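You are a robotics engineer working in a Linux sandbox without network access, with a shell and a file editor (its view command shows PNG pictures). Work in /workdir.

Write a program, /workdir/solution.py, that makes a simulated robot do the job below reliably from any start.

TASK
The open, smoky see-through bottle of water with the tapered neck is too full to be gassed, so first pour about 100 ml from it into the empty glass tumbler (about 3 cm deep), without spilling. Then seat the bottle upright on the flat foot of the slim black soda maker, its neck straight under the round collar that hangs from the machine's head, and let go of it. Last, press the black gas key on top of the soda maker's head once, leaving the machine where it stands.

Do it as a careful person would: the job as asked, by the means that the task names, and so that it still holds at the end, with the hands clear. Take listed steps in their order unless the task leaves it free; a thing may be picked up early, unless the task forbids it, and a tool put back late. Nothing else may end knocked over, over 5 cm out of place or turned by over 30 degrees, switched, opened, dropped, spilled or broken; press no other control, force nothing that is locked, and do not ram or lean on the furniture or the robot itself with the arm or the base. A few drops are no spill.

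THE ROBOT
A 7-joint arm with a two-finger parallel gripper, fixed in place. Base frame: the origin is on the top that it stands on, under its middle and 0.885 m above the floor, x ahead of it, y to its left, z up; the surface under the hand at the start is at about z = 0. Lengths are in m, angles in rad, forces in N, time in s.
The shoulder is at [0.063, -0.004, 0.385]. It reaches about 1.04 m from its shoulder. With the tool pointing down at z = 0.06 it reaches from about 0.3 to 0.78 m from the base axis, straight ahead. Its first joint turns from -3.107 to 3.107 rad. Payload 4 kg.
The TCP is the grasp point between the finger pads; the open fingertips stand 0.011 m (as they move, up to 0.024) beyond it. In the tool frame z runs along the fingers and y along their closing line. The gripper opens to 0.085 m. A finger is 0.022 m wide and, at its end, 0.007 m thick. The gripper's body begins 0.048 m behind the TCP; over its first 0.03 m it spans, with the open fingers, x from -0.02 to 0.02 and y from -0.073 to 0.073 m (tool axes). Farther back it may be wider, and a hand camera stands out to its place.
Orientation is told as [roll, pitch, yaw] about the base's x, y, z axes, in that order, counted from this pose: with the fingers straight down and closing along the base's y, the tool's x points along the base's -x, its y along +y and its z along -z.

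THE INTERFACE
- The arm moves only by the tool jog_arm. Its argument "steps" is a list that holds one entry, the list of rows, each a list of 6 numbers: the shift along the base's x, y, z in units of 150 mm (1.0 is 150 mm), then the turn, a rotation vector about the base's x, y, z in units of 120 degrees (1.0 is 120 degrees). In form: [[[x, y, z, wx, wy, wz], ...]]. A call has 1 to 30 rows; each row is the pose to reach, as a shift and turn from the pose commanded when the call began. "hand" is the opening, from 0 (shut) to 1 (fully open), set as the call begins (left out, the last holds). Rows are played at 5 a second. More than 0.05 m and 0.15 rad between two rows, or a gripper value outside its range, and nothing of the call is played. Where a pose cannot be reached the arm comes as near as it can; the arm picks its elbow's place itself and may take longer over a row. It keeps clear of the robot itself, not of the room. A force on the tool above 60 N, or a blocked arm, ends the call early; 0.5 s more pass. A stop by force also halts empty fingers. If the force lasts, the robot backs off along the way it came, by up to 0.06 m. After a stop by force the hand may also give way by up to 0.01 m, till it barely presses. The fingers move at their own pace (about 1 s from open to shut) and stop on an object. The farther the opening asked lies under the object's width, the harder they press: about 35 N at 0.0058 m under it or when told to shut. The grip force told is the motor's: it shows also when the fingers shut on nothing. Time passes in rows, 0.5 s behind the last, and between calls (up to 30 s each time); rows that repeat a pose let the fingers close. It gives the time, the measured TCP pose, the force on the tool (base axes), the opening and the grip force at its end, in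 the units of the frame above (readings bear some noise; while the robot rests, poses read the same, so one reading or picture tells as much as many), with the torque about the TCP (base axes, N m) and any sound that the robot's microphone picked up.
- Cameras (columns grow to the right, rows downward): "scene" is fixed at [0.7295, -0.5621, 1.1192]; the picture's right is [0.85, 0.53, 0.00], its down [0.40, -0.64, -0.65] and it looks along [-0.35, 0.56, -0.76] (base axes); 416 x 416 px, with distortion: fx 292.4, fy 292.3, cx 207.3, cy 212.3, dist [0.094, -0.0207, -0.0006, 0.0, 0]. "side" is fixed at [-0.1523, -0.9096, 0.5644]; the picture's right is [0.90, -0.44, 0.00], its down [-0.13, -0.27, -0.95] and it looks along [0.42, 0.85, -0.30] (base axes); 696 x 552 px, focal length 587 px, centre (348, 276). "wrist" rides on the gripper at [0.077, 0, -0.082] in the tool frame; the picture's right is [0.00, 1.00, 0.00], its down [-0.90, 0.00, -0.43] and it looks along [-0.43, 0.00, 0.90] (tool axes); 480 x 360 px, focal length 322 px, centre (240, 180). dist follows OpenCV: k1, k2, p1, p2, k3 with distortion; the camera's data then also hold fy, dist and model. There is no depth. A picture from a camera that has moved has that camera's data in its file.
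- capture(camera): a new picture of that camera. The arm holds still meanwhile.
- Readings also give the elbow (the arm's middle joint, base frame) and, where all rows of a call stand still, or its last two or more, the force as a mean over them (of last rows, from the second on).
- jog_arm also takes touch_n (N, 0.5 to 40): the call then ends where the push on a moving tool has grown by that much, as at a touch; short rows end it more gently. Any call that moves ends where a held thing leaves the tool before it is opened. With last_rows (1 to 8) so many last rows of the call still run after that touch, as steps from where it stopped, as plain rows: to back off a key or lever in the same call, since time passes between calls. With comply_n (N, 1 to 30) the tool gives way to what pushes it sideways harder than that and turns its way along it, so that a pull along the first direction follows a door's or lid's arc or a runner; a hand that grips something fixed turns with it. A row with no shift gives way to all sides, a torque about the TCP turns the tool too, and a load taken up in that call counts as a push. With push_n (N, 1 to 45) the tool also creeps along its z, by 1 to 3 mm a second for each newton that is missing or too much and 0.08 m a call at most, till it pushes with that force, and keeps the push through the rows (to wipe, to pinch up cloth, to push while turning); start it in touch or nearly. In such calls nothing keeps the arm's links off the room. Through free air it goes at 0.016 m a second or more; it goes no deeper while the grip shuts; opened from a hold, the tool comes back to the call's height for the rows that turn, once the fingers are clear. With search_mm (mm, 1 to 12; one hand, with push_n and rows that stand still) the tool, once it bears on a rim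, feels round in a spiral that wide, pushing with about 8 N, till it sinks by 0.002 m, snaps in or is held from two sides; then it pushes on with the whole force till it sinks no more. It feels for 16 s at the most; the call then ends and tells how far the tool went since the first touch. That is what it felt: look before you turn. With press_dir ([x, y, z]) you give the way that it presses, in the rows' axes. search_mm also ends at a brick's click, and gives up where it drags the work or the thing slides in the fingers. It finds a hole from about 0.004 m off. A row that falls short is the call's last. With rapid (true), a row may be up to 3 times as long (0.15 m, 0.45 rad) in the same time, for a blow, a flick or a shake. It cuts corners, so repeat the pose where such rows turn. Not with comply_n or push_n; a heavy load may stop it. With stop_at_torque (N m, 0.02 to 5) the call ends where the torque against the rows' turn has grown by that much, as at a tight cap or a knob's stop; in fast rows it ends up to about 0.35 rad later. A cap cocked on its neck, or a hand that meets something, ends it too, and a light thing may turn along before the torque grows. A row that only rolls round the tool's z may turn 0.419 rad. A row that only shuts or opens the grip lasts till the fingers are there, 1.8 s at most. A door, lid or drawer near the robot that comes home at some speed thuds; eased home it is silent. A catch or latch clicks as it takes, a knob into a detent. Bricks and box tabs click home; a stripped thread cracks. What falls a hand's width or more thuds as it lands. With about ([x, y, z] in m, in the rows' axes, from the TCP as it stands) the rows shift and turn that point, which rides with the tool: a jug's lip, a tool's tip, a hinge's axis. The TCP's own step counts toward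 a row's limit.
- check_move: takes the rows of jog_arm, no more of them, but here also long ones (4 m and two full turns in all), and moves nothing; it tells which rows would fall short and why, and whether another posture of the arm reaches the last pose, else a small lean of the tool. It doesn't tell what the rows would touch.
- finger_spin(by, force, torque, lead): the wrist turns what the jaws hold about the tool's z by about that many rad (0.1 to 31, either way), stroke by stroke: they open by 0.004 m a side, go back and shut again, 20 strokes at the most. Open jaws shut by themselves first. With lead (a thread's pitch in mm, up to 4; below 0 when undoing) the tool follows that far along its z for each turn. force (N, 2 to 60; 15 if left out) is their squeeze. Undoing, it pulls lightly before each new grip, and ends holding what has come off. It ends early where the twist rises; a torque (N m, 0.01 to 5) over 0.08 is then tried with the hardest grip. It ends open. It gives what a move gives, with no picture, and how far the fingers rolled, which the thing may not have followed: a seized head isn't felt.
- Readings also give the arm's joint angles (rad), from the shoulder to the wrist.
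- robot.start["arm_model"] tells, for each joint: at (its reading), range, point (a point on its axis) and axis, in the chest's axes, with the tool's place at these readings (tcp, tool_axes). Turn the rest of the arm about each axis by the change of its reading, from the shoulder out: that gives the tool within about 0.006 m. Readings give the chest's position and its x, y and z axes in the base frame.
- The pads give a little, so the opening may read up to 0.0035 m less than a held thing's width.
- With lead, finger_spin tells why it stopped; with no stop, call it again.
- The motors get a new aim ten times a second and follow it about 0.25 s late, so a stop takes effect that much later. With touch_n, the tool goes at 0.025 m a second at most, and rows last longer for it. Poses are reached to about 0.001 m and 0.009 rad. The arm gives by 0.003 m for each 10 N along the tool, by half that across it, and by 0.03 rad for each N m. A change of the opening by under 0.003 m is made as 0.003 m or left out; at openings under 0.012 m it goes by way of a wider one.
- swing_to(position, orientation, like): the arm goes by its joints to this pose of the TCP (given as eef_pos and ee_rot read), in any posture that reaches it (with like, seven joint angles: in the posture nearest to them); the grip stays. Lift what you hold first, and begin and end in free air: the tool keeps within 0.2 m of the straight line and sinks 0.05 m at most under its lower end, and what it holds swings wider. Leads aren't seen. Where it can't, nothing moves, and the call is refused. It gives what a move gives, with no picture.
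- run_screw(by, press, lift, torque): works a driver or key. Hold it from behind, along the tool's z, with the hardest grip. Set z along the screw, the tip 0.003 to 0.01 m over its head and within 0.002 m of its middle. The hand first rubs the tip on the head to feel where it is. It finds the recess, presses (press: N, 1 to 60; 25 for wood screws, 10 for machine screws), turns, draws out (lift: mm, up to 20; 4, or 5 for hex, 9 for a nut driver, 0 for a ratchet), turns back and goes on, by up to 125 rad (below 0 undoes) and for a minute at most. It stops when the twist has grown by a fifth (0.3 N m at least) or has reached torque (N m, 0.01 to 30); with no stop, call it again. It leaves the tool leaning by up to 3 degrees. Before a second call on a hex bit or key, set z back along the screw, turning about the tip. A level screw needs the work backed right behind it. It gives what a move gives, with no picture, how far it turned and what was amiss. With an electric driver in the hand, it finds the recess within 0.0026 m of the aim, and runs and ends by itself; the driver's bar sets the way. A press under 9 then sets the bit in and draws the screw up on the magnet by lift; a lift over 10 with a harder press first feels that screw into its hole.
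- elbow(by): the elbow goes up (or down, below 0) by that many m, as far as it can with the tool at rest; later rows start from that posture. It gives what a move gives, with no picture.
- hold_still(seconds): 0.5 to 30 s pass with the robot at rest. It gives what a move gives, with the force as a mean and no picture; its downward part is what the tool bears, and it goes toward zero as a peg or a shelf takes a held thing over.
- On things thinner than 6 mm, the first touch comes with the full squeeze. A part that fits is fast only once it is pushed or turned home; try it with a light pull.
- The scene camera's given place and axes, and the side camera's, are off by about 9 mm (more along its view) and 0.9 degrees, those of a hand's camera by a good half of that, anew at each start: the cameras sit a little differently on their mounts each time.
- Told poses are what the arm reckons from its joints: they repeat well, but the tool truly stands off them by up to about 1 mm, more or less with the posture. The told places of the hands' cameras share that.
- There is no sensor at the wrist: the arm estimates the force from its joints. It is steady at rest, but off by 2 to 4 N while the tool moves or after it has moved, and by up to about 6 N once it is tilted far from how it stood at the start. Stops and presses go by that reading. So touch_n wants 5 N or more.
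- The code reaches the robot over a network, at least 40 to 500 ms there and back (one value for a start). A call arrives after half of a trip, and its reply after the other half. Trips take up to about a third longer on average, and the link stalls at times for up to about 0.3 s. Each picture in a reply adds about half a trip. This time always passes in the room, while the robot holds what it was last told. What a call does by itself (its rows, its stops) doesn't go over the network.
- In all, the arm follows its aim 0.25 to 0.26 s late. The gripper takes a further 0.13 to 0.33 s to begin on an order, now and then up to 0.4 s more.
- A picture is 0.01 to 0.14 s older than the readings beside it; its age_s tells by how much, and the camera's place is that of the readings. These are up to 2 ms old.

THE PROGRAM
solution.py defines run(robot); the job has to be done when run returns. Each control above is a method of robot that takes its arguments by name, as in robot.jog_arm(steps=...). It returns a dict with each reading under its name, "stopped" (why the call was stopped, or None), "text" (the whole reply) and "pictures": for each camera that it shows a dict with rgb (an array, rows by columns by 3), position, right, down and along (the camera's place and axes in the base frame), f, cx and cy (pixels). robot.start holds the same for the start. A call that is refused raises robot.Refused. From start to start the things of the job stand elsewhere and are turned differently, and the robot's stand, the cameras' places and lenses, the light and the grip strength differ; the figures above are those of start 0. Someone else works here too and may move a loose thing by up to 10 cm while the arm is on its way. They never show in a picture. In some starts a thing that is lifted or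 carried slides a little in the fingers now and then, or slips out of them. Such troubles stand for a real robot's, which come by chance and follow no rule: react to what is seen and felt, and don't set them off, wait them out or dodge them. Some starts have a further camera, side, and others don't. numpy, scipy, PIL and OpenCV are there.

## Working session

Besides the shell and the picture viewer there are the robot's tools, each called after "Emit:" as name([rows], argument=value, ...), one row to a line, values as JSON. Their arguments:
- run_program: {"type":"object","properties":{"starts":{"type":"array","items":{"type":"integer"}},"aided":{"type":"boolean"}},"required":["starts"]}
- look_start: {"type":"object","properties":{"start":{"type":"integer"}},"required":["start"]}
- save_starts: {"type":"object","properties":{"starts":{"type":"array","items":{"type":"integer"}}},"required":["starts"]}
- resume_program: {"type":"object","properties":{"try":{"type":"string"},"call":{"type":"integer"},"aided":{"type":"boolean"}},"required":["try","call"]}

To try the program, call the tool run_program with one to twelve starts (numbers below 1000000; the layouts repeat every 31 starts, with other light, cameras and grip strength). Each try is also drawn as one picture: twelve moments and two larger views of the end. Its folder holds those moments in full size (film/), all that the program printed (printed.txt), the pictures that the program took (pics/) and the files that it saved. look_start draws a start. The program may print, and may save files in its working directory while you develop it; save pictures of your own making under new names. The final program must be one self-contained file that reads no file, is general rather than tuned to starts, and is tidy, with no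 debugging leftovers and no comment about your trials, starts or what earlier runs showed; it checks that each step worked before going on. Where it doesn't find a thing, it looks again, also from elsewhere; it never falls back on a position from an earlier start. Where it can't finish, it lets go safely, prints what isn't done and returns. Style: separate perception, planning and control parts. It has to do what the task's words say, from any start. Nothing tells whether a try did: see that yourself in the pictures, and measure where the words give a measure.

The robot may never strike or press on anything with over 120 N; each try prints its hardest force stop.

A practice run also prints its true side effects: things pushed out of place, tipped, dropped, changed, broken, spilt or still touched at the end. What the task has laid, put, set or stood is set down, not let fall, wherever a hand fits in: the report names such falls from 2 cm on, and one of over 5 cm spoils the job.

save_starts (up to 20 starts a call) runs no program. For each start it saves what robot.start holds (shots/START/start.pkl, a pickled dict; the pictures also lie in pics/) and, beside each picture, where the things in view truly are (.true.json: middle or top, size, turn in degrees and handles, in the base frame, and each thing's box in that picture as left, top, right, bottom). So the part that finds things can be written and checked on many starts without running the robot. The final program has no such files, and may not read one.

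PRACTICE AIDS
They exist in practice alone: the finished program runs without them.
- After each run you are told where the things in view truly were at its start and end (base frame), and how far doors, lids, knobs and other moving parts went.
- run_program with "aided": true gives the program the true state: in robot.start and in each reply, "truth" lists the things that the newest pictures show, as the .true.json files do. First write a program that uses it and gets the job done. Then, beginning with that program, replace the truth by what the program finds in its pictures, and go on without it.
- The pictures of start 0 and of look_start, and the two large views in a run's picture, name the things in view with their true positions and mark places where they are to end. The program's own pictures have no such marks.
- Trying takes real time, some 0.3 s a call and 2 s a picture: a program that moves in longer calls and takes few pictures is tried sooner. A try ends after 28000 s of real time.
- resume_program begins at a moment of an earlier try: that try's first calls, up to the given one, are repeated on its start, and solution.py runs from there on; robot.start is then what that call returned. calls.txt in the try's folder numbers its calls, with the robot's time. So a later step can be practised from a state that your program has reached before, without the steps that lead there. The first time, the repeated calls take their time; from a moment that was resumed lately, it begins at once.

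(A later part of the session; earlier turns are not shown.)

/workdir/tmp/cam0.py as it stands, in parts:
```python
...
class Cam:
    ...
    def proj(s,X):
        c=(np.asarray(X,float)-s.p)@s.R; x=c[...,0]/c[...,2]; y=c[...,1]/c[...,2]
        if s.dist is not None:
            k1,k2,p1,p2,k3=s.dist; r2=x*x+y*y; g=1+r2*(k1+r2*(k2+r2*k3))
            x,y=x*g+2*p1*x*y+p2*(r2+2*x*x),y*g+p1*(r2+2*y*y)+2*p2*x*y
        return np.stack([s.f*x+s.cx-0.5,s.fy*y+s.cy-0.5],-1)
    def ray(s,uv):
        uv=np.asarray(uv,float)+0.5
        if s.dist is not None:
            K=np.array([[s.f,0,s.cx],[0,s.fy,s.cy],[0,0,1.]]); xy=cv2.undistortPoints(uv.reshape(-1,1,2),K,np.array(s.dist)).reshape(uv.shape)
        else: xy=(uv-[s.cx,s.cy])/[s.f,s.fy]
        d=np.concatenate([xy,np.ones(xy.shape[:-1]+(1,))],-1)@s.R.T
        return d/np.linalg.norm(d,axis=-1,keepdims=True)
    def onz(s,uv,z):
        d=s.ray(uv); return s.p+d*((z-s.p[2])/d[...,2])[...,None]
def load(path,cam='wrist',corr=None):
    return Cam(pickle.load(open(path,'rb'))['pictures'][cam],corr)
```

Emit:
run_program(starts=[9], aided=true)

```text
start 9: the program ran to its end; ended at 43 s after 16 calls; force stops 0; side effects: none; picture: runs/004_start9/film.png
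truly, at the start (base frame, m): soda bottle middle [0.51, 0.037, 0.111], turned -93.0 degrees; tumbler middle [0.181, 0.257, 0.046], turned -143.0 degrees; soda maker stand top [0.775, 0.038, 0.016], turned -90.0 degrees; soda maker gas key middle [0.8, 0.038, 0.34], slid to -0.0 (shut 0.0, open 0.004); coffee machine lid middle [0.542, 0.604, 0.346], turned to -0.0 degrees (shut 0.0, open 100.0); ice maker ice key middle [0.735, 0.44, 0.416], slid to -0.0 (shut 0.0, open 0.004)
truly, at the end (base frame, m): soda bottle middle [0.51, 0.037, 0.111], turned -93.0 degrees; tumbler middle [0.181, 0.257, 0.046], turned -143.0 degrees; soda maker stand top [0.775, 0.038, 0.016], turned -90.0 degrees; soda maker gas key middle [0.8, 0.038, 0.34], slid to -0.0 (shut 0.0, open 0.004); soda maker bottle collar middle [0.775, 0.038, 0.269], slid to 0.0 (shut 0.0, open 0.03); coffee canister lid middle [0.78, -0.072, 0.21], turned 90.0 degrees; ice maker lid middle [0.785, 0.232, 0.407], turned to -0.0 degrees (shut 0.0, open 100.0); coffee canister middle [0.78, -0.072, 0.1], turned 90.0 degrees; soda maker middle [0.82, 0.034, 0.19], turned -90.0 degrees
truly, parts that move: soda maker gas key slides from 0 (shut) to 4 (open) mm: -0 at the start, -0 to -0 on the way, -0 at the end; coffee machine lid turns from 0 (shut) to 100 (open) degrees: -0 at the start, -0 to -0 on the way, -0 at the end; ice maker ice key slides from 0 (shut) to 4 (open) mm: -0 at the start, -0 to -0 on the way, -0 at the end; ice maker lid turns from 0 (shut) to 100 (open) degrees: -0 at the start, -0 to -0 on the way, -0 at the end; soda maker bottle collar slides from 0 (shut) to 30 (open) mm: 0 at the start, 0 to 0 on the way, 0 at the end
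v00 [0.332 0.182 0.578] like [ 0.646 -0.393 -0.007  1.783  0.08   1.138 -0.14 ] got [ 0.597 -0.394 -0.031  1.785  0.056  1.133 -0.113] None
v01 [0.232 0.332 0.578] like [ 1.133 -0.283  0.003  1.723  0.055  1.085 -0.093] got [ 1.147 -0.284  0.009  1.724  0.061  1.084 -0.099] None
refused it found no way there; nothing moved
v03 [ 0.315 -0.076  0.578] like [-0.413 -0.532  0.036  1.838 -0.148  1.239  0.28 ] got [-0.391 -0.534  0.044  1.84  -0.138  1.234  0.265] None
v04 [0.432 0.038 0.522] like [-0.067 -0.507 -0.203  2.399  0.509  0.124 -0.642] got [-0.096 -0.51  -0.218  2.402  0.4    0.113 -0.534] None
v05 [0.653 0.038 0.488] like [ 0.148  0.21   0.069  1.594  0.07   0.635 -0.127] got [ 0.106  0.213  0.012  1.59   0.106  0.639 -0.162] None
v06 [0.562 0.161 0.413] like [ 1.698  0.849  1.329  1.994  0.78   0.444 -1.907] got [ 1.705  0.864  1.351  1.997  0.744  0.429 -1.876] None
no ik [0.53  0.017 0.413]
no ik [0.526 0.038 0.27 ]
v09 [ 0.588 -0.07   0.402] like [-1.51   1.166 -1.502  2.13  -0.029 -0.04   1.273] got [-1.51   1.161 -1.494  2.129  0.237 -0.042  1.004] None
no ik [0.231 0.037 0.39 ]
no ik [ 0.337 -0.026  0.178]
no ik [ 0.248 -0.058  0.39 ]
refused it found no way there; nothing moved
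```

```bash
cd /workdir && python3 -c "
import pickle,glob,numpy as np,cv2
T={}
for f in sorted(glob.glob('runs/004_start9/*.pkl')):
    for t in pickle.load(open(f,'rb'))['truth']: T[t['name']]=t
for t in T.values(): print(t)
import json
for s in (1,11):
  for t in json.load(open(f'shots/{s}/pics/000_scene.true.json'))['things']:
    if 'size' in t and t['name'] not in('tumbler','soda bottle'): print(s,t)
ims=[pickle.load(open(f,'rb'))['pictures']['wrist']['rgb'][:,:,::-1] for f in sorted(glob.glob('runs/004_start9/v*.pkl'))]
ims=[cv2.resize(i,None,fx=1.3,fy=1.3,interpolation=cv2.INTER_CUBIC) for i in ims]
g=lambda im:(255*(im/255.)**0.8).astype(np.uint8)
cv2.imwrite('tmp/v.png',g(np.vstack([np.hstack([ims[0],ims[1],ims[3]]),np.hstack(ims[4:7])])))
"
```

```text
{'name': 'soda bottle', 'centre': [0.51, 0.037, 0.111], 'size': [0.076, 0.074, 0.222], 'yaw': -93.0, 'tilt': 0, 'foot_top_z': [0.0, 0.222]}
{'name': 'tumbler', 'centre': [0.181, 0.257, 0.046], 'size': [0.08, 0.078, 0.092], 'yaw': -143.0, 'tilt': 0, 'foot_top_z': [0.0, 0.092]}
{'name': 'soda maker stand', 'top': [0.775, 0.038, 0.016], 'size': [0.09, 0.09], 'yaw': -90.0}
{'name': 'soda maker gas key', 'centre': [0.8, 0.038, 0.34], 'handles': [[0.8, 0.038, 0.345]], 'moves': 'slides', 'axis': [0.0, 0.0, -1.0], 'now': -0.0, 'shut_open': [0.0, 0.004]}
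{'name': 'ice maker lid', 'centre': [0.785, 0.232, 0.407], 'handles': [[0.785, 0.1, 0.407]], 'moves': 'turns', 'axis': [-1.0, 0.0, 0.0], 'pivot': [0.785, 0.357, 0.412], 'now': -0.0, 'shut_open': [0.0, 100.0]}
{'name': 'soda maker bottle collar', 'centre': [0.775, 0.038, 0.269], 'handles': [[0.775, 0.038, 0.27]], 'moves': 'slides', 'axis': [0.0, 0.0, -1.0], 'now': 0.0, 'shut_open': [0.0, 0.03]}
{'name': 'coffee canister lid', 'centre': [0.78, -0.072, 0.21], 'size': [0.1, 0.1, 0.02], 'yaw': 90.0, 'tilt': 0, 'foot_top_z': [0.2, 0.22]}
{'name': 'soda maker', 'centre': [0.82, 0.034, 0.19], 'size': [0.107, 0.21, 0.379], 'yaw': -90.0, 'tilt': 0, 'foot_top_z': [0.0, 0.379]}
{'name': 'ice maker ice key', 'centre': [0.735, 0.44, 0.416], 'handles': [[0.735, 0.44, 0.42]], 'moves': 'slides', 'axis': [0.0, 0.0, -1.0], 'now': -0.0, 'shut_open': [0.0, 0.004]}
{'name': 'coffee canister', 'centre': [0.78, -0.072, 0.1], 'size': [0.096, 0.096, 0.2], 'yaw': 90.0, 'tilt': 0, 'foot_top_z': [0.0, 0.2]}
{'name': 'ice maker', 'centre': [0.785, 0.31, 0.205], 'size': [0.26, 0.4, 0.41], 'yaw': 0.0, 'tilt': 0, 'foot_top_z': [0.0, 0.41]}
{'name': 'ice maker plug', 'centre': [0.447, 0.41, 0.09], 'size': [0.036, 0.04, 0.043], 'yaw': 90.0, 'tilt': 90, 'foot_top_z': [0.07, 0.11]}
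{'name': 'coffee machine lid', 'centre': [0.542, 0.604, 0.346], 'handles': [[0.675, 0.605, 0.345]], 'moves': 'turns', 'axis': [0.0, -1.0, 0.0], 'pivot': [0.428, 0.605, 0.338], 'now': -0.0, 'shut_open': [0.0, 100.0]}
1 {'name': 'soda maker stand', 'top': [0.733, 0.151, 0.016], 'size': [0.09, 0.09], 'yaw': -45.0}
1 {'name': 'coffee machine', 'centre': [0.172, 0.391, 0.167], 'size': [0.18, 0.251, 0.334], 'yaw': 135.0, 'tilt': 0, 'foot_top_z': [0.0, 0.334], 'box': [208, 106, 262, 174]}
1 {'name': 'ice maker', 'centre': [0.548, 0.35, 0.205], 'size': [0.26, 0.4, 0.41], 'yaw': 45.0, 'tilt': 0, 'foot_top_z': [0.0, 0.41], 'box': [258, 132, 367, 254]}
1 {'name': 'coffee jug', 'centre': [0.215, 0.434, 0.106], 'size': [0.173, 0.128, 0.132], 'yaw': 45.0, 'tilt': 0, 'foot_top_z': [0.04, 0.172], 'handles': [[0.268, 0.487, 0.118]], 'box': [232, 142, 269, 164]}
1 {'name': 'ice maker plug', 'centre': [0.238, 0.182, 0.09], 'size': [0.036, 0.04, 0.043], 'yaw': 135.0, 'tilt': 90, 'foot_top_z': [0.07, 0.11], 'box': [216, 185, 221, 194]}
11 {'name': 'soda maker stand', 'top': [0.312, 0.625, 0.016], 'size': [0.09, 0.09], 'yaw': 0.0}
11 {'name': 'ice maker', 'centre': [0.04, 0.635, 0.205], 'size': [0.26, 0.4, 0.41], 'yaw': 90.0, 'tilt': 0, 'foot_top_z': [0.0, 0.41], 'box': [214, 36, 351, 211]}
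11 {'name': 'ice maker plug', 'centre': [-0.06, 0.297, 0.09], 'size': [0.036, 0.04, 0.043], 'yaw': 180.0, 'tilt': 90, 'foot_top_z': [0.07, 0.11], 'box': [171, 162, 180, 173]}
```

View /workdir/tmp/v.png

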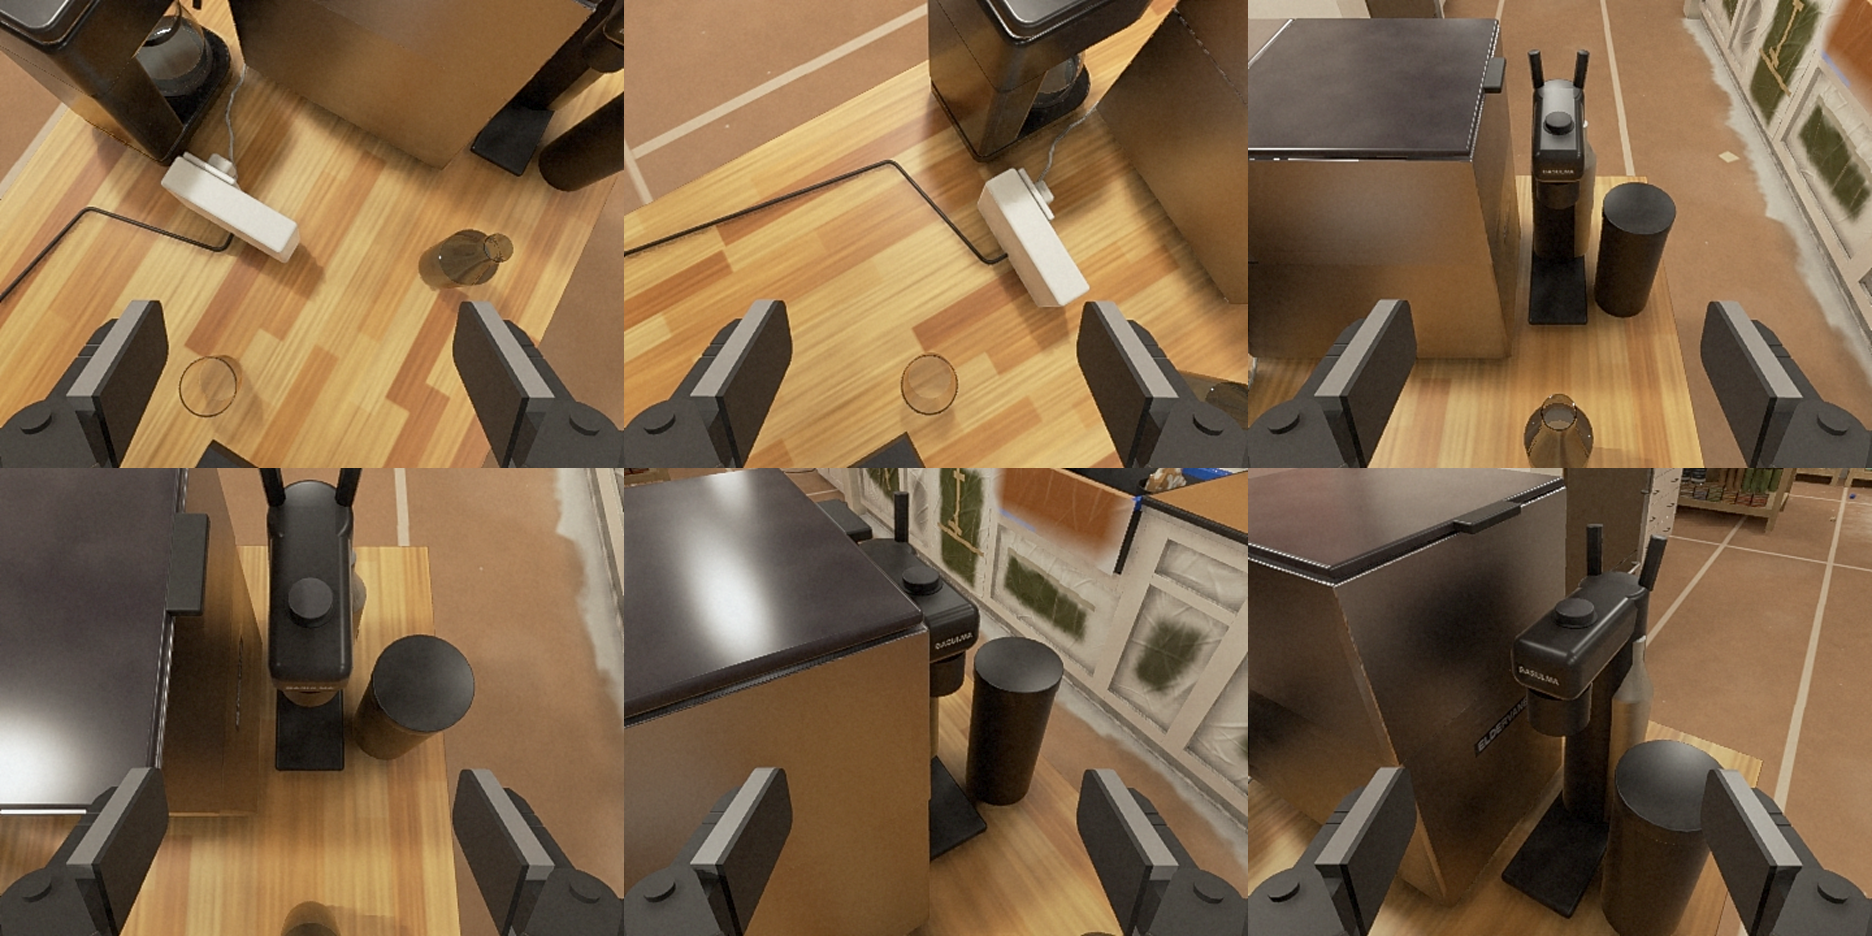

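```bash
cd /workdir && cat > tmp/ba0.py <<'E'
import sys,glob,time; sys.path.insert(0,'tmp')
from cam0 import *
from scipy.optimize import least_squares
np.set_printoptions(precision=4,suppress=True,linewidth=200)
def feats(pic):
    g=cv2.cvtColor(pic['rgb'],cv2.COLOR_RGB2GRAY)
    m=np.full(g.shape,255,np.uint8); m[220:,:150]=0; m[220:,335:]=0
    k,d=cv2.SIFT_create(contrastThreshold=0.012,edgeThreshold=12,enable_precise_upscale=True).detectAndCompute(g,m)
    return np.array([a.pt for a in k]),d
def calib(pics):
    F=[feats(p) for p in pics]; C=[Cam(p) for p in pics]; M=[]
    for i in range(len(pics)):
        for j in range(i):
            mm=cv2.BFMatcher().knnMatch(F[i][1],F[j][1],k=2)
            idx=np.array([(a.queryIdx,a.trainIdx) for a,b in mm if a.distance<0.75*b.distance]).reshape(-1,2)
            if len(idx)<3: continue
            a,b=F[i][0][idx[:,0]],F[j][0][idx[:,1]]
            ra,rb=C[i].ray(a),C[j].ray(b); t=C[j].p-C[i].p; n=np.cross(t,ra); n/=np.linalg.norm(n,axis=1)[:,None]
            ok=np.abs((n*rb).sum(1))<0.04
            a,b=a[ok],b[ok]
            pl=np.linalg.norm(C[i].onz(a,0)-C[j].onz(b,0),axis=1)<0.02
            M.append((i,j,a,b,pl)); print(i,j,len(idx),ok.sum(),pl.sum(),end=' | ')
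    def res(x):
        C=[Cam(p,x) for p in pics]; out=[x[:3]/0.005,x[3:]/0.01]
        for i,j,a,b,pl in M:
            ra,rb=C[i].ray(a[~pl].reshape(-1,2)),C[j].ray(b[~pl].reshape(-1,2)); t=C[j].p-C[i].p
            n=np.cross(t,ra); n/=np.linalg.norm(n,axis=1)[:,None]
            out.append((n*rb).sum(1)*322/0.5)
            out.append((C[j].proj(C[i].onz(a[pl],0))-b[pl]).ravel()/0.5)
        return np.concatenate(out)
    r=least_squares(res,np.zeros(6),loss='soft_l1',x_scale=0.005); r=least_squares(res,r.x,loss='cauchy',x_scale=0.005)
    print('\n',r.x,np.median(np.abs(r.fun))*0.5,np.sqrt(np.diag(np.linalg.inv(r.jac.T@r.jac))))
    return r.x
if __name__=='__main__':
  for d,s in (('002_start0',0),('004_start9',9)):
    pics=[pickle.load(open(f,'rb'))['pictures']['wrist'] for f in sorted(glob.glob(f'runs/{d}/*_wrist.pkl'))]
    pics.append(pickle.load(open(f'shots/{s}/start.pkl','rb'))['pictures']['wrist'])
    np.save(f'tmp/corr{s}.npy',calib(pics))
E
python3 tmp/ba0.py
```

```text
1 0 70 57 5 | 2 0 53 45 16 | 2 1 31 9 1 | 3 0 24 6 6 | 3 1 28 6 1 | 3 2 24 2 1 | 4 0 35 6 0 | 4 1 51 0 0 | 4 2 29 0 0 | 4 3 42 3 2 | 5 0 46 7 3 | 5 1 63 0 0 | 5 2 40 5 3 | 5 3 55 31 25 | 5 4 71 36 30 | 
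 [-0.0027 -0.006  -0.0005 -0.0038 -0.0015  0.0011] 0.7431368284461932 [0.0002 0.0006 0.0005 0.001  0.0004 0.0006]
1 0 180 154 143 | 2 0 90 68 62 | 2 1 45 23 16 | 3 0 51 39 37 | 3 1 16 1 1 | 3 2 39 32 29 | 4 0 38 30 26 | 4 1 15 1 0 | 4 2 38 27 23 | 4 3 61 49 38 | 5 0 14 8 7 | 5 1 7 0 0 | 5 2 20 13 9 | 5 3 42 32 9 | 5 4 21 13 9 | 6 0 6 2 1 | 6 1 8 0 0 | 6 2 8 0 0 | 6 3 10 1 0 | 6 4 24 5 0 | 6 5 5 0 0 | 7 0 153 127 115 | 7 1 154 137 128 | 7 2 80 57 54 | 7 3 53 9 7 | 7 4 53 7 2 | 7 5 35 3 1 | 7 6 33 1 0 | 
 [ 0.0002  0.0027 -0.0059  0.0058  0.0032 -0.004 ] 0.7638163517603687 [0.0003 0.0002 0.0002 0.0002 0.0004 0.0003]
```

```bash
cd /workdir && cat > tmp/ba1.py <<'E'
import sys,glob,time; sys.path.insert(0,'tmp')
from ba0 import *
def matches(pics):
    F=[feats(p) for p in pics]; C=[Cam(p) for p in pics]; M=[]
    for i in range(len(pics)):
        for j in range(i):
            mm=cv2.BFMatcher().knnMatch(F[i][1],F[j][1],k=2)
            idx=np.array([(a.queryIdx,a.trainIdx) for a,b in mm if a.distance<0.75*b.distance],int).reshape(-1,2)
            if len(idx)<3: continue
            a,b=F[i][0][idx[:,0]],F[j][0][idx[:,1]]
            pl=np.linalg.norm(C[i].onz(a,0)-C[j].onz(b,0),axis=1)<0.02
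            if pl.sum()>5: M.append((i,j,a[pl],b[pl]))
    return M
d,s='004_start9',9
pics=[pickle.load(open(f,'rb'))['pictures']['wrist'] for f in sorted(glob.glob(f'runs/{d}/*_wrist.pkl'))]
pics.append(pickle.load(open(f'shots/{s}/start.pkl','rb'))['pictures']['wrist'])
M=matches(pics); n=len(pics)
for mode in ('he','he+f','he+view','he+view+f'):
    def res(x):
        v=x[8:].reshape(n,6)*('view' in mode); ff=x[6:8]*('f' in mode)
        C=[Cam(dict(p,f=p['f']*(1+ff[0]),dist=[ff[1],0,0,0,0]),x[:6]+v[k]) for k,p in enumerate(pics)]
        out=[x[:3]/0.005,x[3:6]/0.01,x[6:8]/0.05,(x[8:].reshape(n,6)/([0.001]*3+[0.002]*3)).ravel()]
        for i,j,a,b in M: out.append((C[j].proj(C[i].onz(a,0))-b).ravel()/0.5)
        return np.concatenate(out)
    r=least_squares(res,np.zeros(8+6*n),loss='soft_l1',x_scale=0.005,max_nfev=30); r=least_squares(res,r.x,loss='cauchy',x_scale=0.005,max_nfev=30)
    print(mode,r.x[:8],np.median(np.abs(r.fun[8+6*n:]))*0.5)
    if 'view' in mode: print(r.x[8:].reshape(n,6))
E
python3 tmp/ba1.py
```

```text
he [-0.0007  0.0029 -0.0059  0.0061  0.0043 -0.004   0.      0.    ] 0.7118360419681551
he+f [-0.0007  0.0029 -0.0043  0.0061  0.0044 -0.004  -0.0022 -0.0009] 0.7043072569174456
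he+view [-0.001   0.0025 -0.0042  0.0052  0.0049 -0.0054 -0.      0.    ] 0.6800563272312985
[[ 0.0002  0.0001 -0.0002  0.0002  0.0007 -0.0011]
 [-0.      0.0001 -0.0003 -0.0014  0.0007 -0.0011]
 [-0.0002 -0.0002 -0.0002  0.0011 -0.0001  0.0007]
 [ 0.0001 -0.0003 -0.0003  0.0005  0.0008  0.0023]
 [ 0.      0.0002  0.0003 -0.     -0.0001  0.0004]
 [-0.      0.0005  0.0003 -0.0011 -0.0006 -0.0001]
 [ 0.     -0.      0.      0.      0.     -0.    ]
 [ 0.0001 -0.0001  0.0003  0.0005 -0.0014 -0.0003]]
he+view+f [-0.0011  0.002   0.0003  0.0048  0.0052 -0.0054 -0.0081 -0.0024] 0.68160675561262
[[ 0.0002  0.0001  0.0001  0.0001  0.0003 -0.0011]
 [-0.0002  0.0001 -0.     -0.0012 -0.0001 -0.0015]
 [-0.0003 -0.0002 -0.0001  0.0007  0.0004  0.001 ]
 [ 0.0001 -0.0005 -0.0004  0.0007  0.0009  0.002 ]
 [ 0.0001  0.0001  0.0001  0.0001  0.0001  0.0003]
 [-0.      0.0004  0.0002 -0.0008 -0.0006 -0.0001]
 [-0.     -0.      0.      0.      0.      0.    ]
 [ 0.0001 -0.      0.      0.0003 -0.0009 -0.0004]]
```

```bash
cd /workdir && cat > tmp/draw0.py <<'E'
import sys,json,glob; sys.path.insert(0,'tmp')
from cam0 import *
def up(c,k,g=0.7):
    im=cv2.resize(c.rgb[:,:,::-1],None,fx=k,fy=k,interpolation=cv2.INTER_CUBIC); return (255*(im/255.)**g).astype(np.uint8)
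def poly(im,c,X,k,col=(0,255,0),closed=False):
    X=np.asarray(X,float)
    if closed: X=np.vstack([X,X[:1]])
    X=np.concatenate([np.linspace(a,b,6) for a,b in zip(X,X[1:])])
    ok=((X-c.p)@c.R[:,2]>0.02); ok&=(((X-c.p)@c.R[:,2])/np.linalg.norm(X-c.p,axis=1)>0.5)
    if ok.sum()<2: return
    uv=(c.proj(X[ok])+0.5)*k-0.5
    cv2.polylines(im,[np.round(uv*16).astype(np.int32)],False,col,1,cv2.LINE_AA,4)
def box(im,c,lo,hi,k,T=lambda x:x,col=(0,255,0)):
    xy=[(lo[0],lo[1]),(hi[0],lo[1]),(hi[0],hi[1]),(lo[0],hi[1])]
    for z in (lo[2],hi[2]): poly(im,c,T(np.array([(x,y,z) for x,y in xy])),k,col,True)
    for x,y in xy: poly(im,c,T(np.array([(x,y,lo[2]),(x,y,hi[2])])),k,col)
def circ(im,c,ce,r,k,T=lambda x:x,col=(0,255,0)):
    a=np.linspace(0,2*np.pi,40); poly(im,c,T(np.array(ce)+r*np.c_[np.cos(a),np.sin(a),0*a]),k,col)
def stationT(s):
    t=[t for t in json.load(open(f'shots/{s}/pics/000_scene.true.json'))['things'] if t['name']=='soda maker stand'][0]
    a=np.radians(t['yaw']+90); R=Rot.from_rotvec([0,0,a]).as_matrix(); o=np.array([t['top'][0],t['top'][1],0])
    return lambda x:np.asarray(x)@R.T+o
E
cat > tmp/d1.py <<'E'
import sys; sys.path.insert(0,'tmp')
from draw0 import *
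ims=[]
for s,cam in ((1,'scene'),(11,'scene'),(4,'scene'),(3,'wrist'),(4,'side'),(5,'scene')):
    c=load(f'shots/{s}/start.pkl',cam); k=620/c.rgb.shape[1]; im=up(c,k); T=stationT(s)
    box(im,c,(-0.075,-0.075,0.075),(0.115,0.205,0.10),k)
    for z in (0.1,0.4,0.7,1.0): circ(im,c,(0.02,0.16,z),0.025,k,col=(0,255,255))
    box(im,c,(-0.12,0.072,0),(0.14,0.472,0.41),k,T,(255,255,0))
    box(im,c,(-0.40,0.24,0),(-0.355,0.42,0.12),k,T,(255,0,255))
    box(im,c,(-0.35,0.477,0),(-0.10,0.657,0.35),k,T,(255,0,255))
    poly(im,c,T(np.array([(0.21,-0.17,0),(-1.1,-0.17,0),(-1.1,0.67,0),(0.21,0.67,0)])),k,(0,0,255),True)
    im=np.pad(im,((0,620-im.shape[0]),(0,620-im.shape[1]),(0,0))); ims.append(im)
cv2.imwrite('tmp/v.png',np.vstack([np.hstack(ims[:3]),np.hstack(ims[3:])]))
E
python3 tmp/d1.py
```

```text
(no output)
```

View /workdir/tmp/v.png

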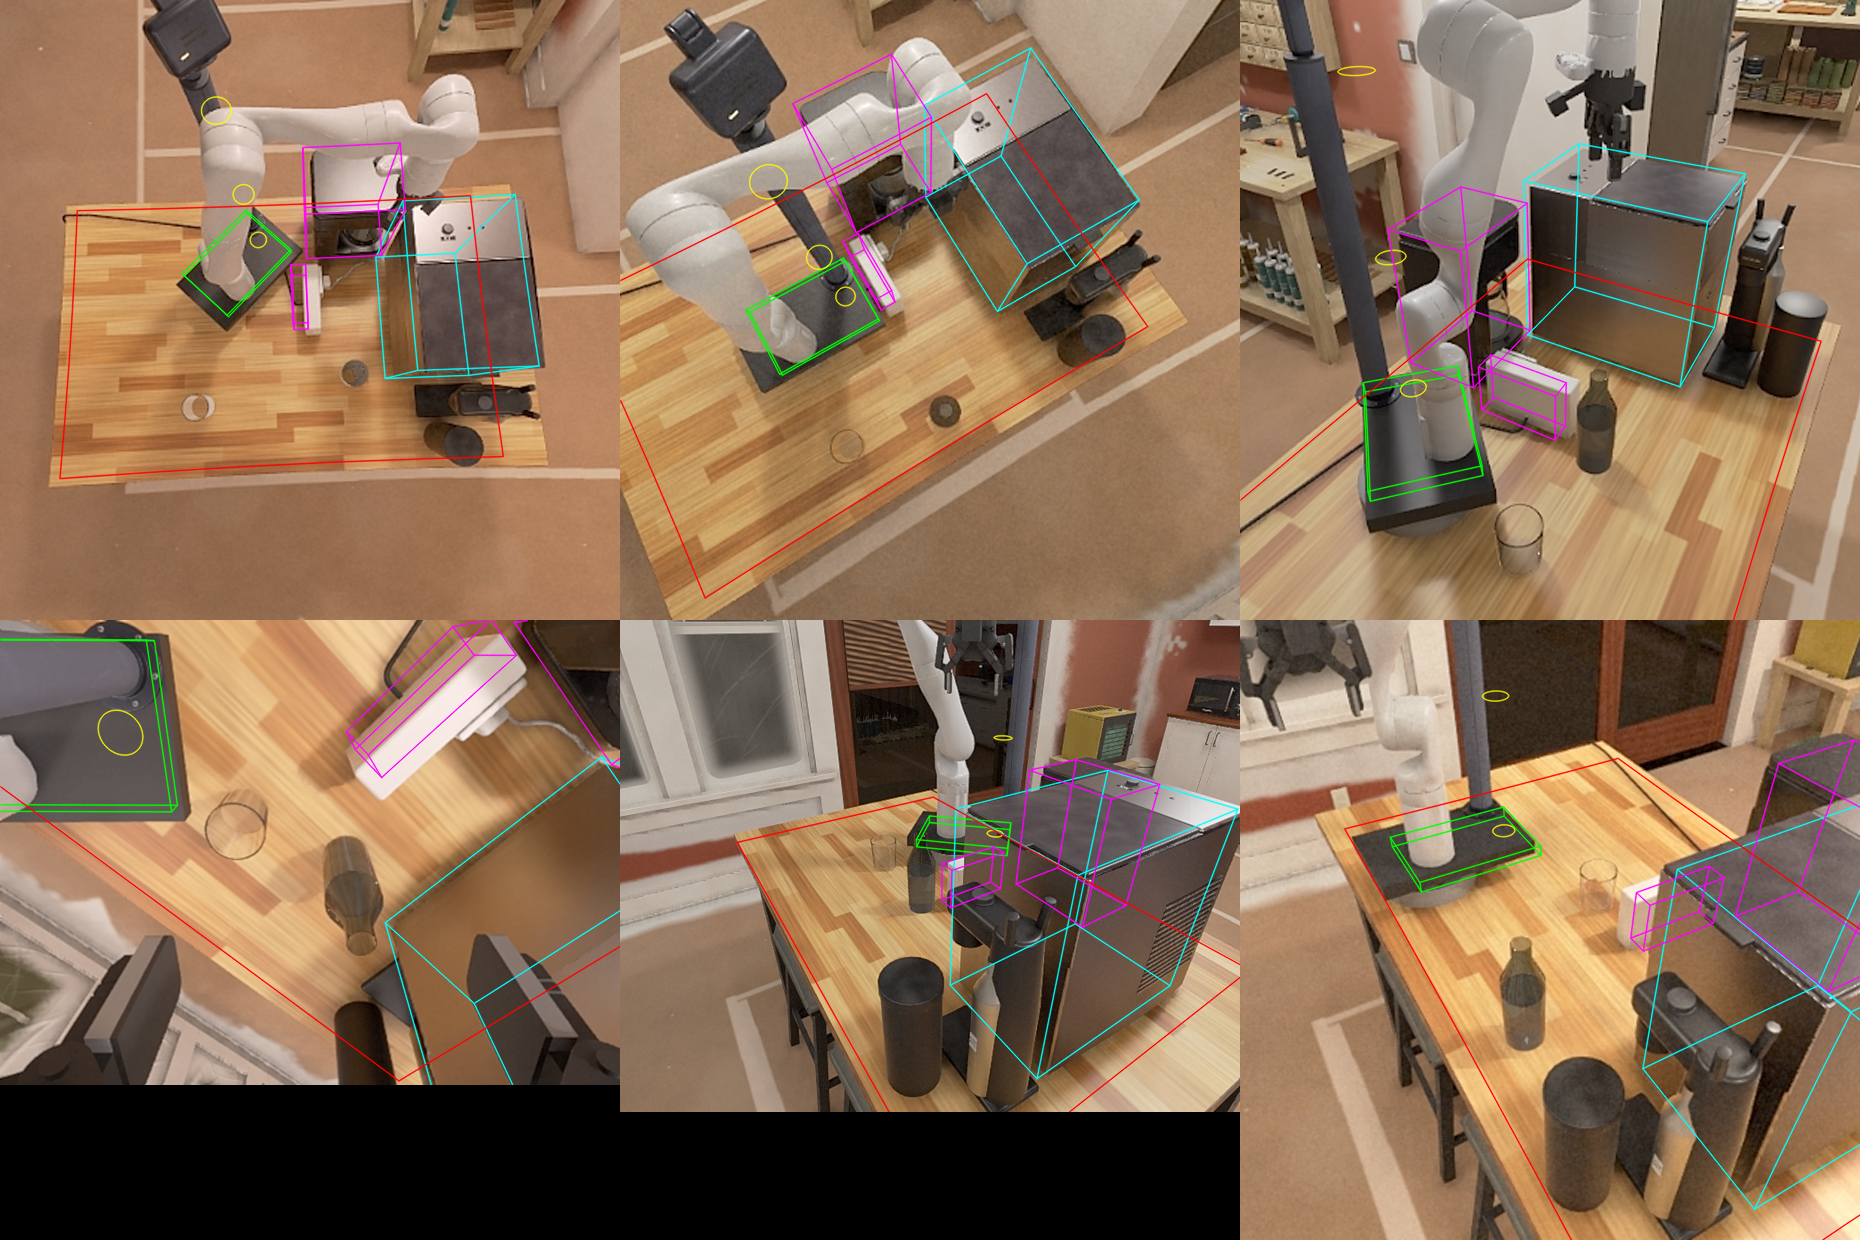

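```bash
cd /workdir && cat > tmp/d2.py <<'E'
import sys; sys.path.insert(0,'tmp')
from draw0 import *
np.set_printoptions(precision=3,suppress=True,linewidth=200)
def P(s,cam,off,pts,z):
    c=load(f'shots/{s}/start.pkl',cam); k=620/c.rgb.shape[1]
    return c,(np.array(pts,float)-off)/k
def show(s,cam,off,pts,z,st=False):
    c,uv=P(s,cam,off,pts,z); X=c.onz(uv,z)
    if st:
        T=stationT(s); o=T(np.zeros(3)); R=(T(np.eye(3))-o); X=(X-o)@R.T
    print(s,cam,X[:,:2].tolist().__repr__()[:0],X[:,:2].ravel())
print('plate')
show(1,'scene',(0,0),[(177,285),(228,330),(302,251)],0.1)
show(11,'scene',(620,0),[(768,392),(885,323),(838,275)],0.1)
show(4,'scene',(1240,0),[(1367,517),(1494,487),(1378,393)],0.1)
show(3,'wrist',(0,620),[(187,820),(170,633),(120,668)],0.1)
show(5,'scene',(1240,620),[(1388,878),(1542,843),(1356,843),(1482,810)],0.1)
print('head')
for z in (0.8,0.85,0.9,0.95):
    show(1,'scene',(0,0),[(188,35),(143,25),(183,78),(230,42)],z); show(11,'scene',(620,0),[(728,85),(669,85),(727,137),(787,82),(680,15)],z)
print('table')
show(1,'scene',(0,0),[(50,486),(548,465),(511,184),(66,206)],0,True)
show(11,'scene',(620,0),[(1187,322)],0,True)
c=load('runs/004_start9/v00_wrist.pkl',corr=np.array([-0.0007,0.0029,-0.0059,0.0061,0.0043,-0.004]))
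c2=load('runs/004_start9/v01_wrist.pkl',corr=np.array([-0.0007,0.0029,-0.0059,0.0061,0.0043,-0.004]))
for z in (0.11,0.12,0.13):
  print(z,(c.onz(np.array([(161,181),(180,155),(299,224),(285,255)])/1.3,z)-[0.775,0.038,0])[:,:2].ravel(),(c2.onz(np.array([(985-624,182),(1016-624,168),(1089-624,289),(1060-624,306)])/1.3,z)-[0.775,0.038,0])[:,:2].ravel())
print('plate corner',c.onz(np.array([(213,440)])/1.3,0.1),c2.onz(np.array([(907-624,433)])/1.3,0.1))
E
python3 tmp/d2.py
```

```text
plate
1 scene  [-0.057 -0.11   0.152 -0.106  0.147  0.225]
11 scene  [ 0.143 -0.118  0.136  0.215 -0.038  0.171]
4 scene  [-0.077 -0.127  0.127 -0.127 -0.047  0.163]
3 wrist  [ 0.127  0.223 -0.081  0.231 -0.047  0.173]
5 scene  [ 0.073 -0.126  0.109  0.213 -0.084 -0.147 -0.083  0.154]
head
1 scene  [-0.025  0.18  -0.082  0.146  0.018  0.126  0.027  0.214]
11 scene  [-0.044  0.179 -0.075  0.121  0.014  0.149 -0.015  0.24  -0.152  0.172]
1 scene  [ 0.018  0.156 -0.034  0.125  0.057  0.107  0.066  0.187]
11 scene  [ 0.001  0.18  -0.027  0.128  0.054  0.153  0.027  0.235 -0.096  0.173]
1 scene  [0.061 0.132 0.014 0.104 0.096 0.088 0.104 0.161]
11 scene  [ 0.046  0.181  0.021  0.134  0.093  0.157  0.069  0.23  -0.04   0.175]
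1 scene  [0.104 0.109 0.062 0.084 0.135 0.069 0.142 0.134]
11 scene  [0.091 0.182 0.069 0.141 0.132 0.16  0.111 0.224 0.016 0.176]
table
1 scene  [-1.124 -0.19   0.336 -0.198  0.348  0.7   -1.134  0.685]
11 scene  [ 0.307 -0.214]
0.11 [-0.383  0.429 -0.336  0.428 -0.337  0.224 -0.386  0.218] [-0.383  0.426 -0.332  0.422 -0.337  0.221 -0.384  0.222]
0.12 [-0.384  0.425 -0.338  0.423 -0.339  0.222 -0.386  0.217] [-0.386  0.424 -0.336  0.42  -0.34   0.223 -0.387  0.223]
0.13 [-0.385  0.42  -0.339  0.418 -0.341  0.221 -0.387  0.216] [-0.388  0.422 -0.339  0.418 -0.344  0.224 -0.39   0.225]
plate corner [[0.13  0.213 0.1  ]] [[0.126 0.219 0.1  ]]
```

```bash
mkdir -p /workdir/src && cd /workdir
cat > tmp/cal1.py <<'E'
import sys,glob,time; sys.path.insert(0,'tmp')
from draw0 import *
from scipy.optimize import least_squares
np.set_printoptions(precision=4,suppress=True,linewidth=200)
STEP=0.002; LO=np.array([-0.5,-0.9]); N=(800,900)
def ortho(c):
    x,y=np.meshgrid(LO[0]+STEP*np.arange(N[0]),LO[1]+STEP*np.arange(N[1]))
    X=np.dstack([x,y,0*x]); uv=c.proj(X).astype(np.float32); d=X-c.p
    rgb=cv2.GaussianBlur(c.rgb.astype(np.float32),(0,0),0.6); s=rgb.sum(2)+30
    wood=((rgb[...,0]-rgb[...,2])/s>0.15)&(s>200); wood[225:,:150]=0; wood[225:,335:]=0
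    ok=cv2.remap(wood.astype(np.uint8),uv,None,cv2.INTER_NEAREST)*((d@c.R[:,2])>0.05)*(np.linalg.norm(d,axis=2)<1.0)
    g=cv2.remap(np.log(s),uv,None,cv2.INTER_CUBIC,borderMode=cv2.BORDER_REPLICATE)
    g=cv2.GaussianBlur(g,(0,0),0.8)-cv2.GaussianBlur(g,(0,0),6)
    return np.clip(128+600*g,0,255).astype(np.uint8),cv2.erode(ok.astype(np.uint8),np.ones((15,15)))
def calib(pics,verbose=True):
    x=np.zeros(6)
    for gate,lev in ((12,2),(3,0),(2,0)):
        C=[Cam(p,x) for p in pics]; O=[ortho(c) for c in C]; M=[]
        for i in range(len(C)):
            for j in range(i):
                a=cv2.goodFeaturesToTrack(O[i][0],60,0.1,10,mask=O[i][1]&O[j][1],blockSize=9)
                if a is None: continue
                b,st,_=cv2.calcOpticalFlowPyrLK(O[i][0],O[j][0],a,None,winSize=(21,21),maxLevel=lev)
                a2,st2,_=cv2.calcOpticalFlowPyrLK(O[j][0],O[i][0],b,None,winSize=(21,21),maxLevel=lev)
                a,b,a2=a[:,0],b[:,0],a2[:,0]
                ok=(st[:,0]&st2[:,0]>0)&(np.linalg.norm(a-a2,axis=1)<0.3)&(np.linalg.norm(a-b,axis=1)<gate)
                W=lambda p:np.c_[LO+STEP*p[ok],np.zeros(ok.sum())]
                if ok.sum()>3: M.append((i,j,C[i].proj(W(a)),C[j].proj(W(b))))
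        def res(x):
            C=[Cam(p,x) for p in pics]
            return np.concatenate([x[:3]/0.005,x[3:]/0.01]+[(C[i].onz(a,0)-C[j].onz(b,0))[:,:2].ravel()/0.0007 for i,j,a,b in M])
        r=least_squares(res,x,loss='soft_l1',x_scale=0.005); r=least_squares(res,r.x,loss='cauchy',x_scale=0.005); x=r.x
        if verbose: print(x,len(r.fun)//2,'med mm',np.median(np.abs(r.fun))*0.7)
    return x
if __name__=='__main__':
  for d,s in (('002_start0',0),('004_start9',9)):
    pics=[pickle.load(open(f,'rb'))['pictures']['wrist'] for f in sorted(glob.glob(f'runs/{d}/*_wrist.pkl'))]
    pics.append(pickle.load(open(f'shots/{s}/start.pkl','rb'))['pictures']['wrist'])
    t=time.time(); np.save(f'tmp/corr{s}.npy',calib(pics)); print(time.time()-t)
E
python3 tmp/cal1.py
cat > tmp/d3.py <<'E'
import sys; sys.path.insert(0,'tmp')
from draw0 import *
ims=[]
for f,s,crop in (('004_start9/v05',9,(170,0,330,240)),('004_start9/v09',9,(190,50,390,350)),('002_start0/b',0,(150,20,370,350)),('002_start0/c',0,(130,30,330,330))):
    c=load(f'runs/{f}_wrist.pkl',corr=np.load(f'tmp/corr{s}.npy')); k=660/(crop[3]-crop[1]); im=up(c,k,0.55); T=stationT(s)
    box(im,c,(-0.06,-0.045,0),(0.15,0.045,0.016),k,T)
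    box(im,c,(-0.04,-0.032,0.285),(0.11,0.032,0.335),k,T,(0,255,255))
    circ(im,c,(0.025,0,0.345),0.015,k,T,(0,0,255))
    circ(im,c,(0,0,0.25),0.027,k,T,(255,0,255))
    circ(im,c,(0.005,-0.11,0.22),0.05,k,T,(255,255,0)); circ(im,c,(0.005,-0.11,0.0),0.048,k,T,(255,255,0))
    box(im,c,(-0.12,0.072,0),(0.14,0.472,0.41),k,T,(255,255,0))
    ims.append(im[int(crop[1]*k):int(crop[1]*k)+660,int(crop[0]*k):int(crop[2]*k)])
cv2.imwrite('tmp/v.png',np.hstack(ims))
E
python3 tmp/d3.py
```

```text
[-0.0017 -0.0016  0.0024  0.0025 -0.0037  0.0039] 13 med mm 0.20275208875272477
[-0.0023 -0.0005  0.0007  0.004  -0.0015  0.0039] 12 med mm 0.09463664953651944
[-0.0023 -0.002   0.0003  0.0026 -0.0014  0.0019] 8 med mm 0.11413110156050821
1.270709753036499
[-0.0008  0.0042 -0.0063  0.0079  0.0049 -0.0045] 146 med mm 0.34024530315351903
[-0.0006  0.0044 -0.0061  0.0081  0.0047 -0.0044] 157 med mm 0.3318621716293865
[-0.0006  0.0041 -0.0061  0.0077  0.0046 -0.0045] 147 med mm 0.32425019638807057
1.7901222705841064
```

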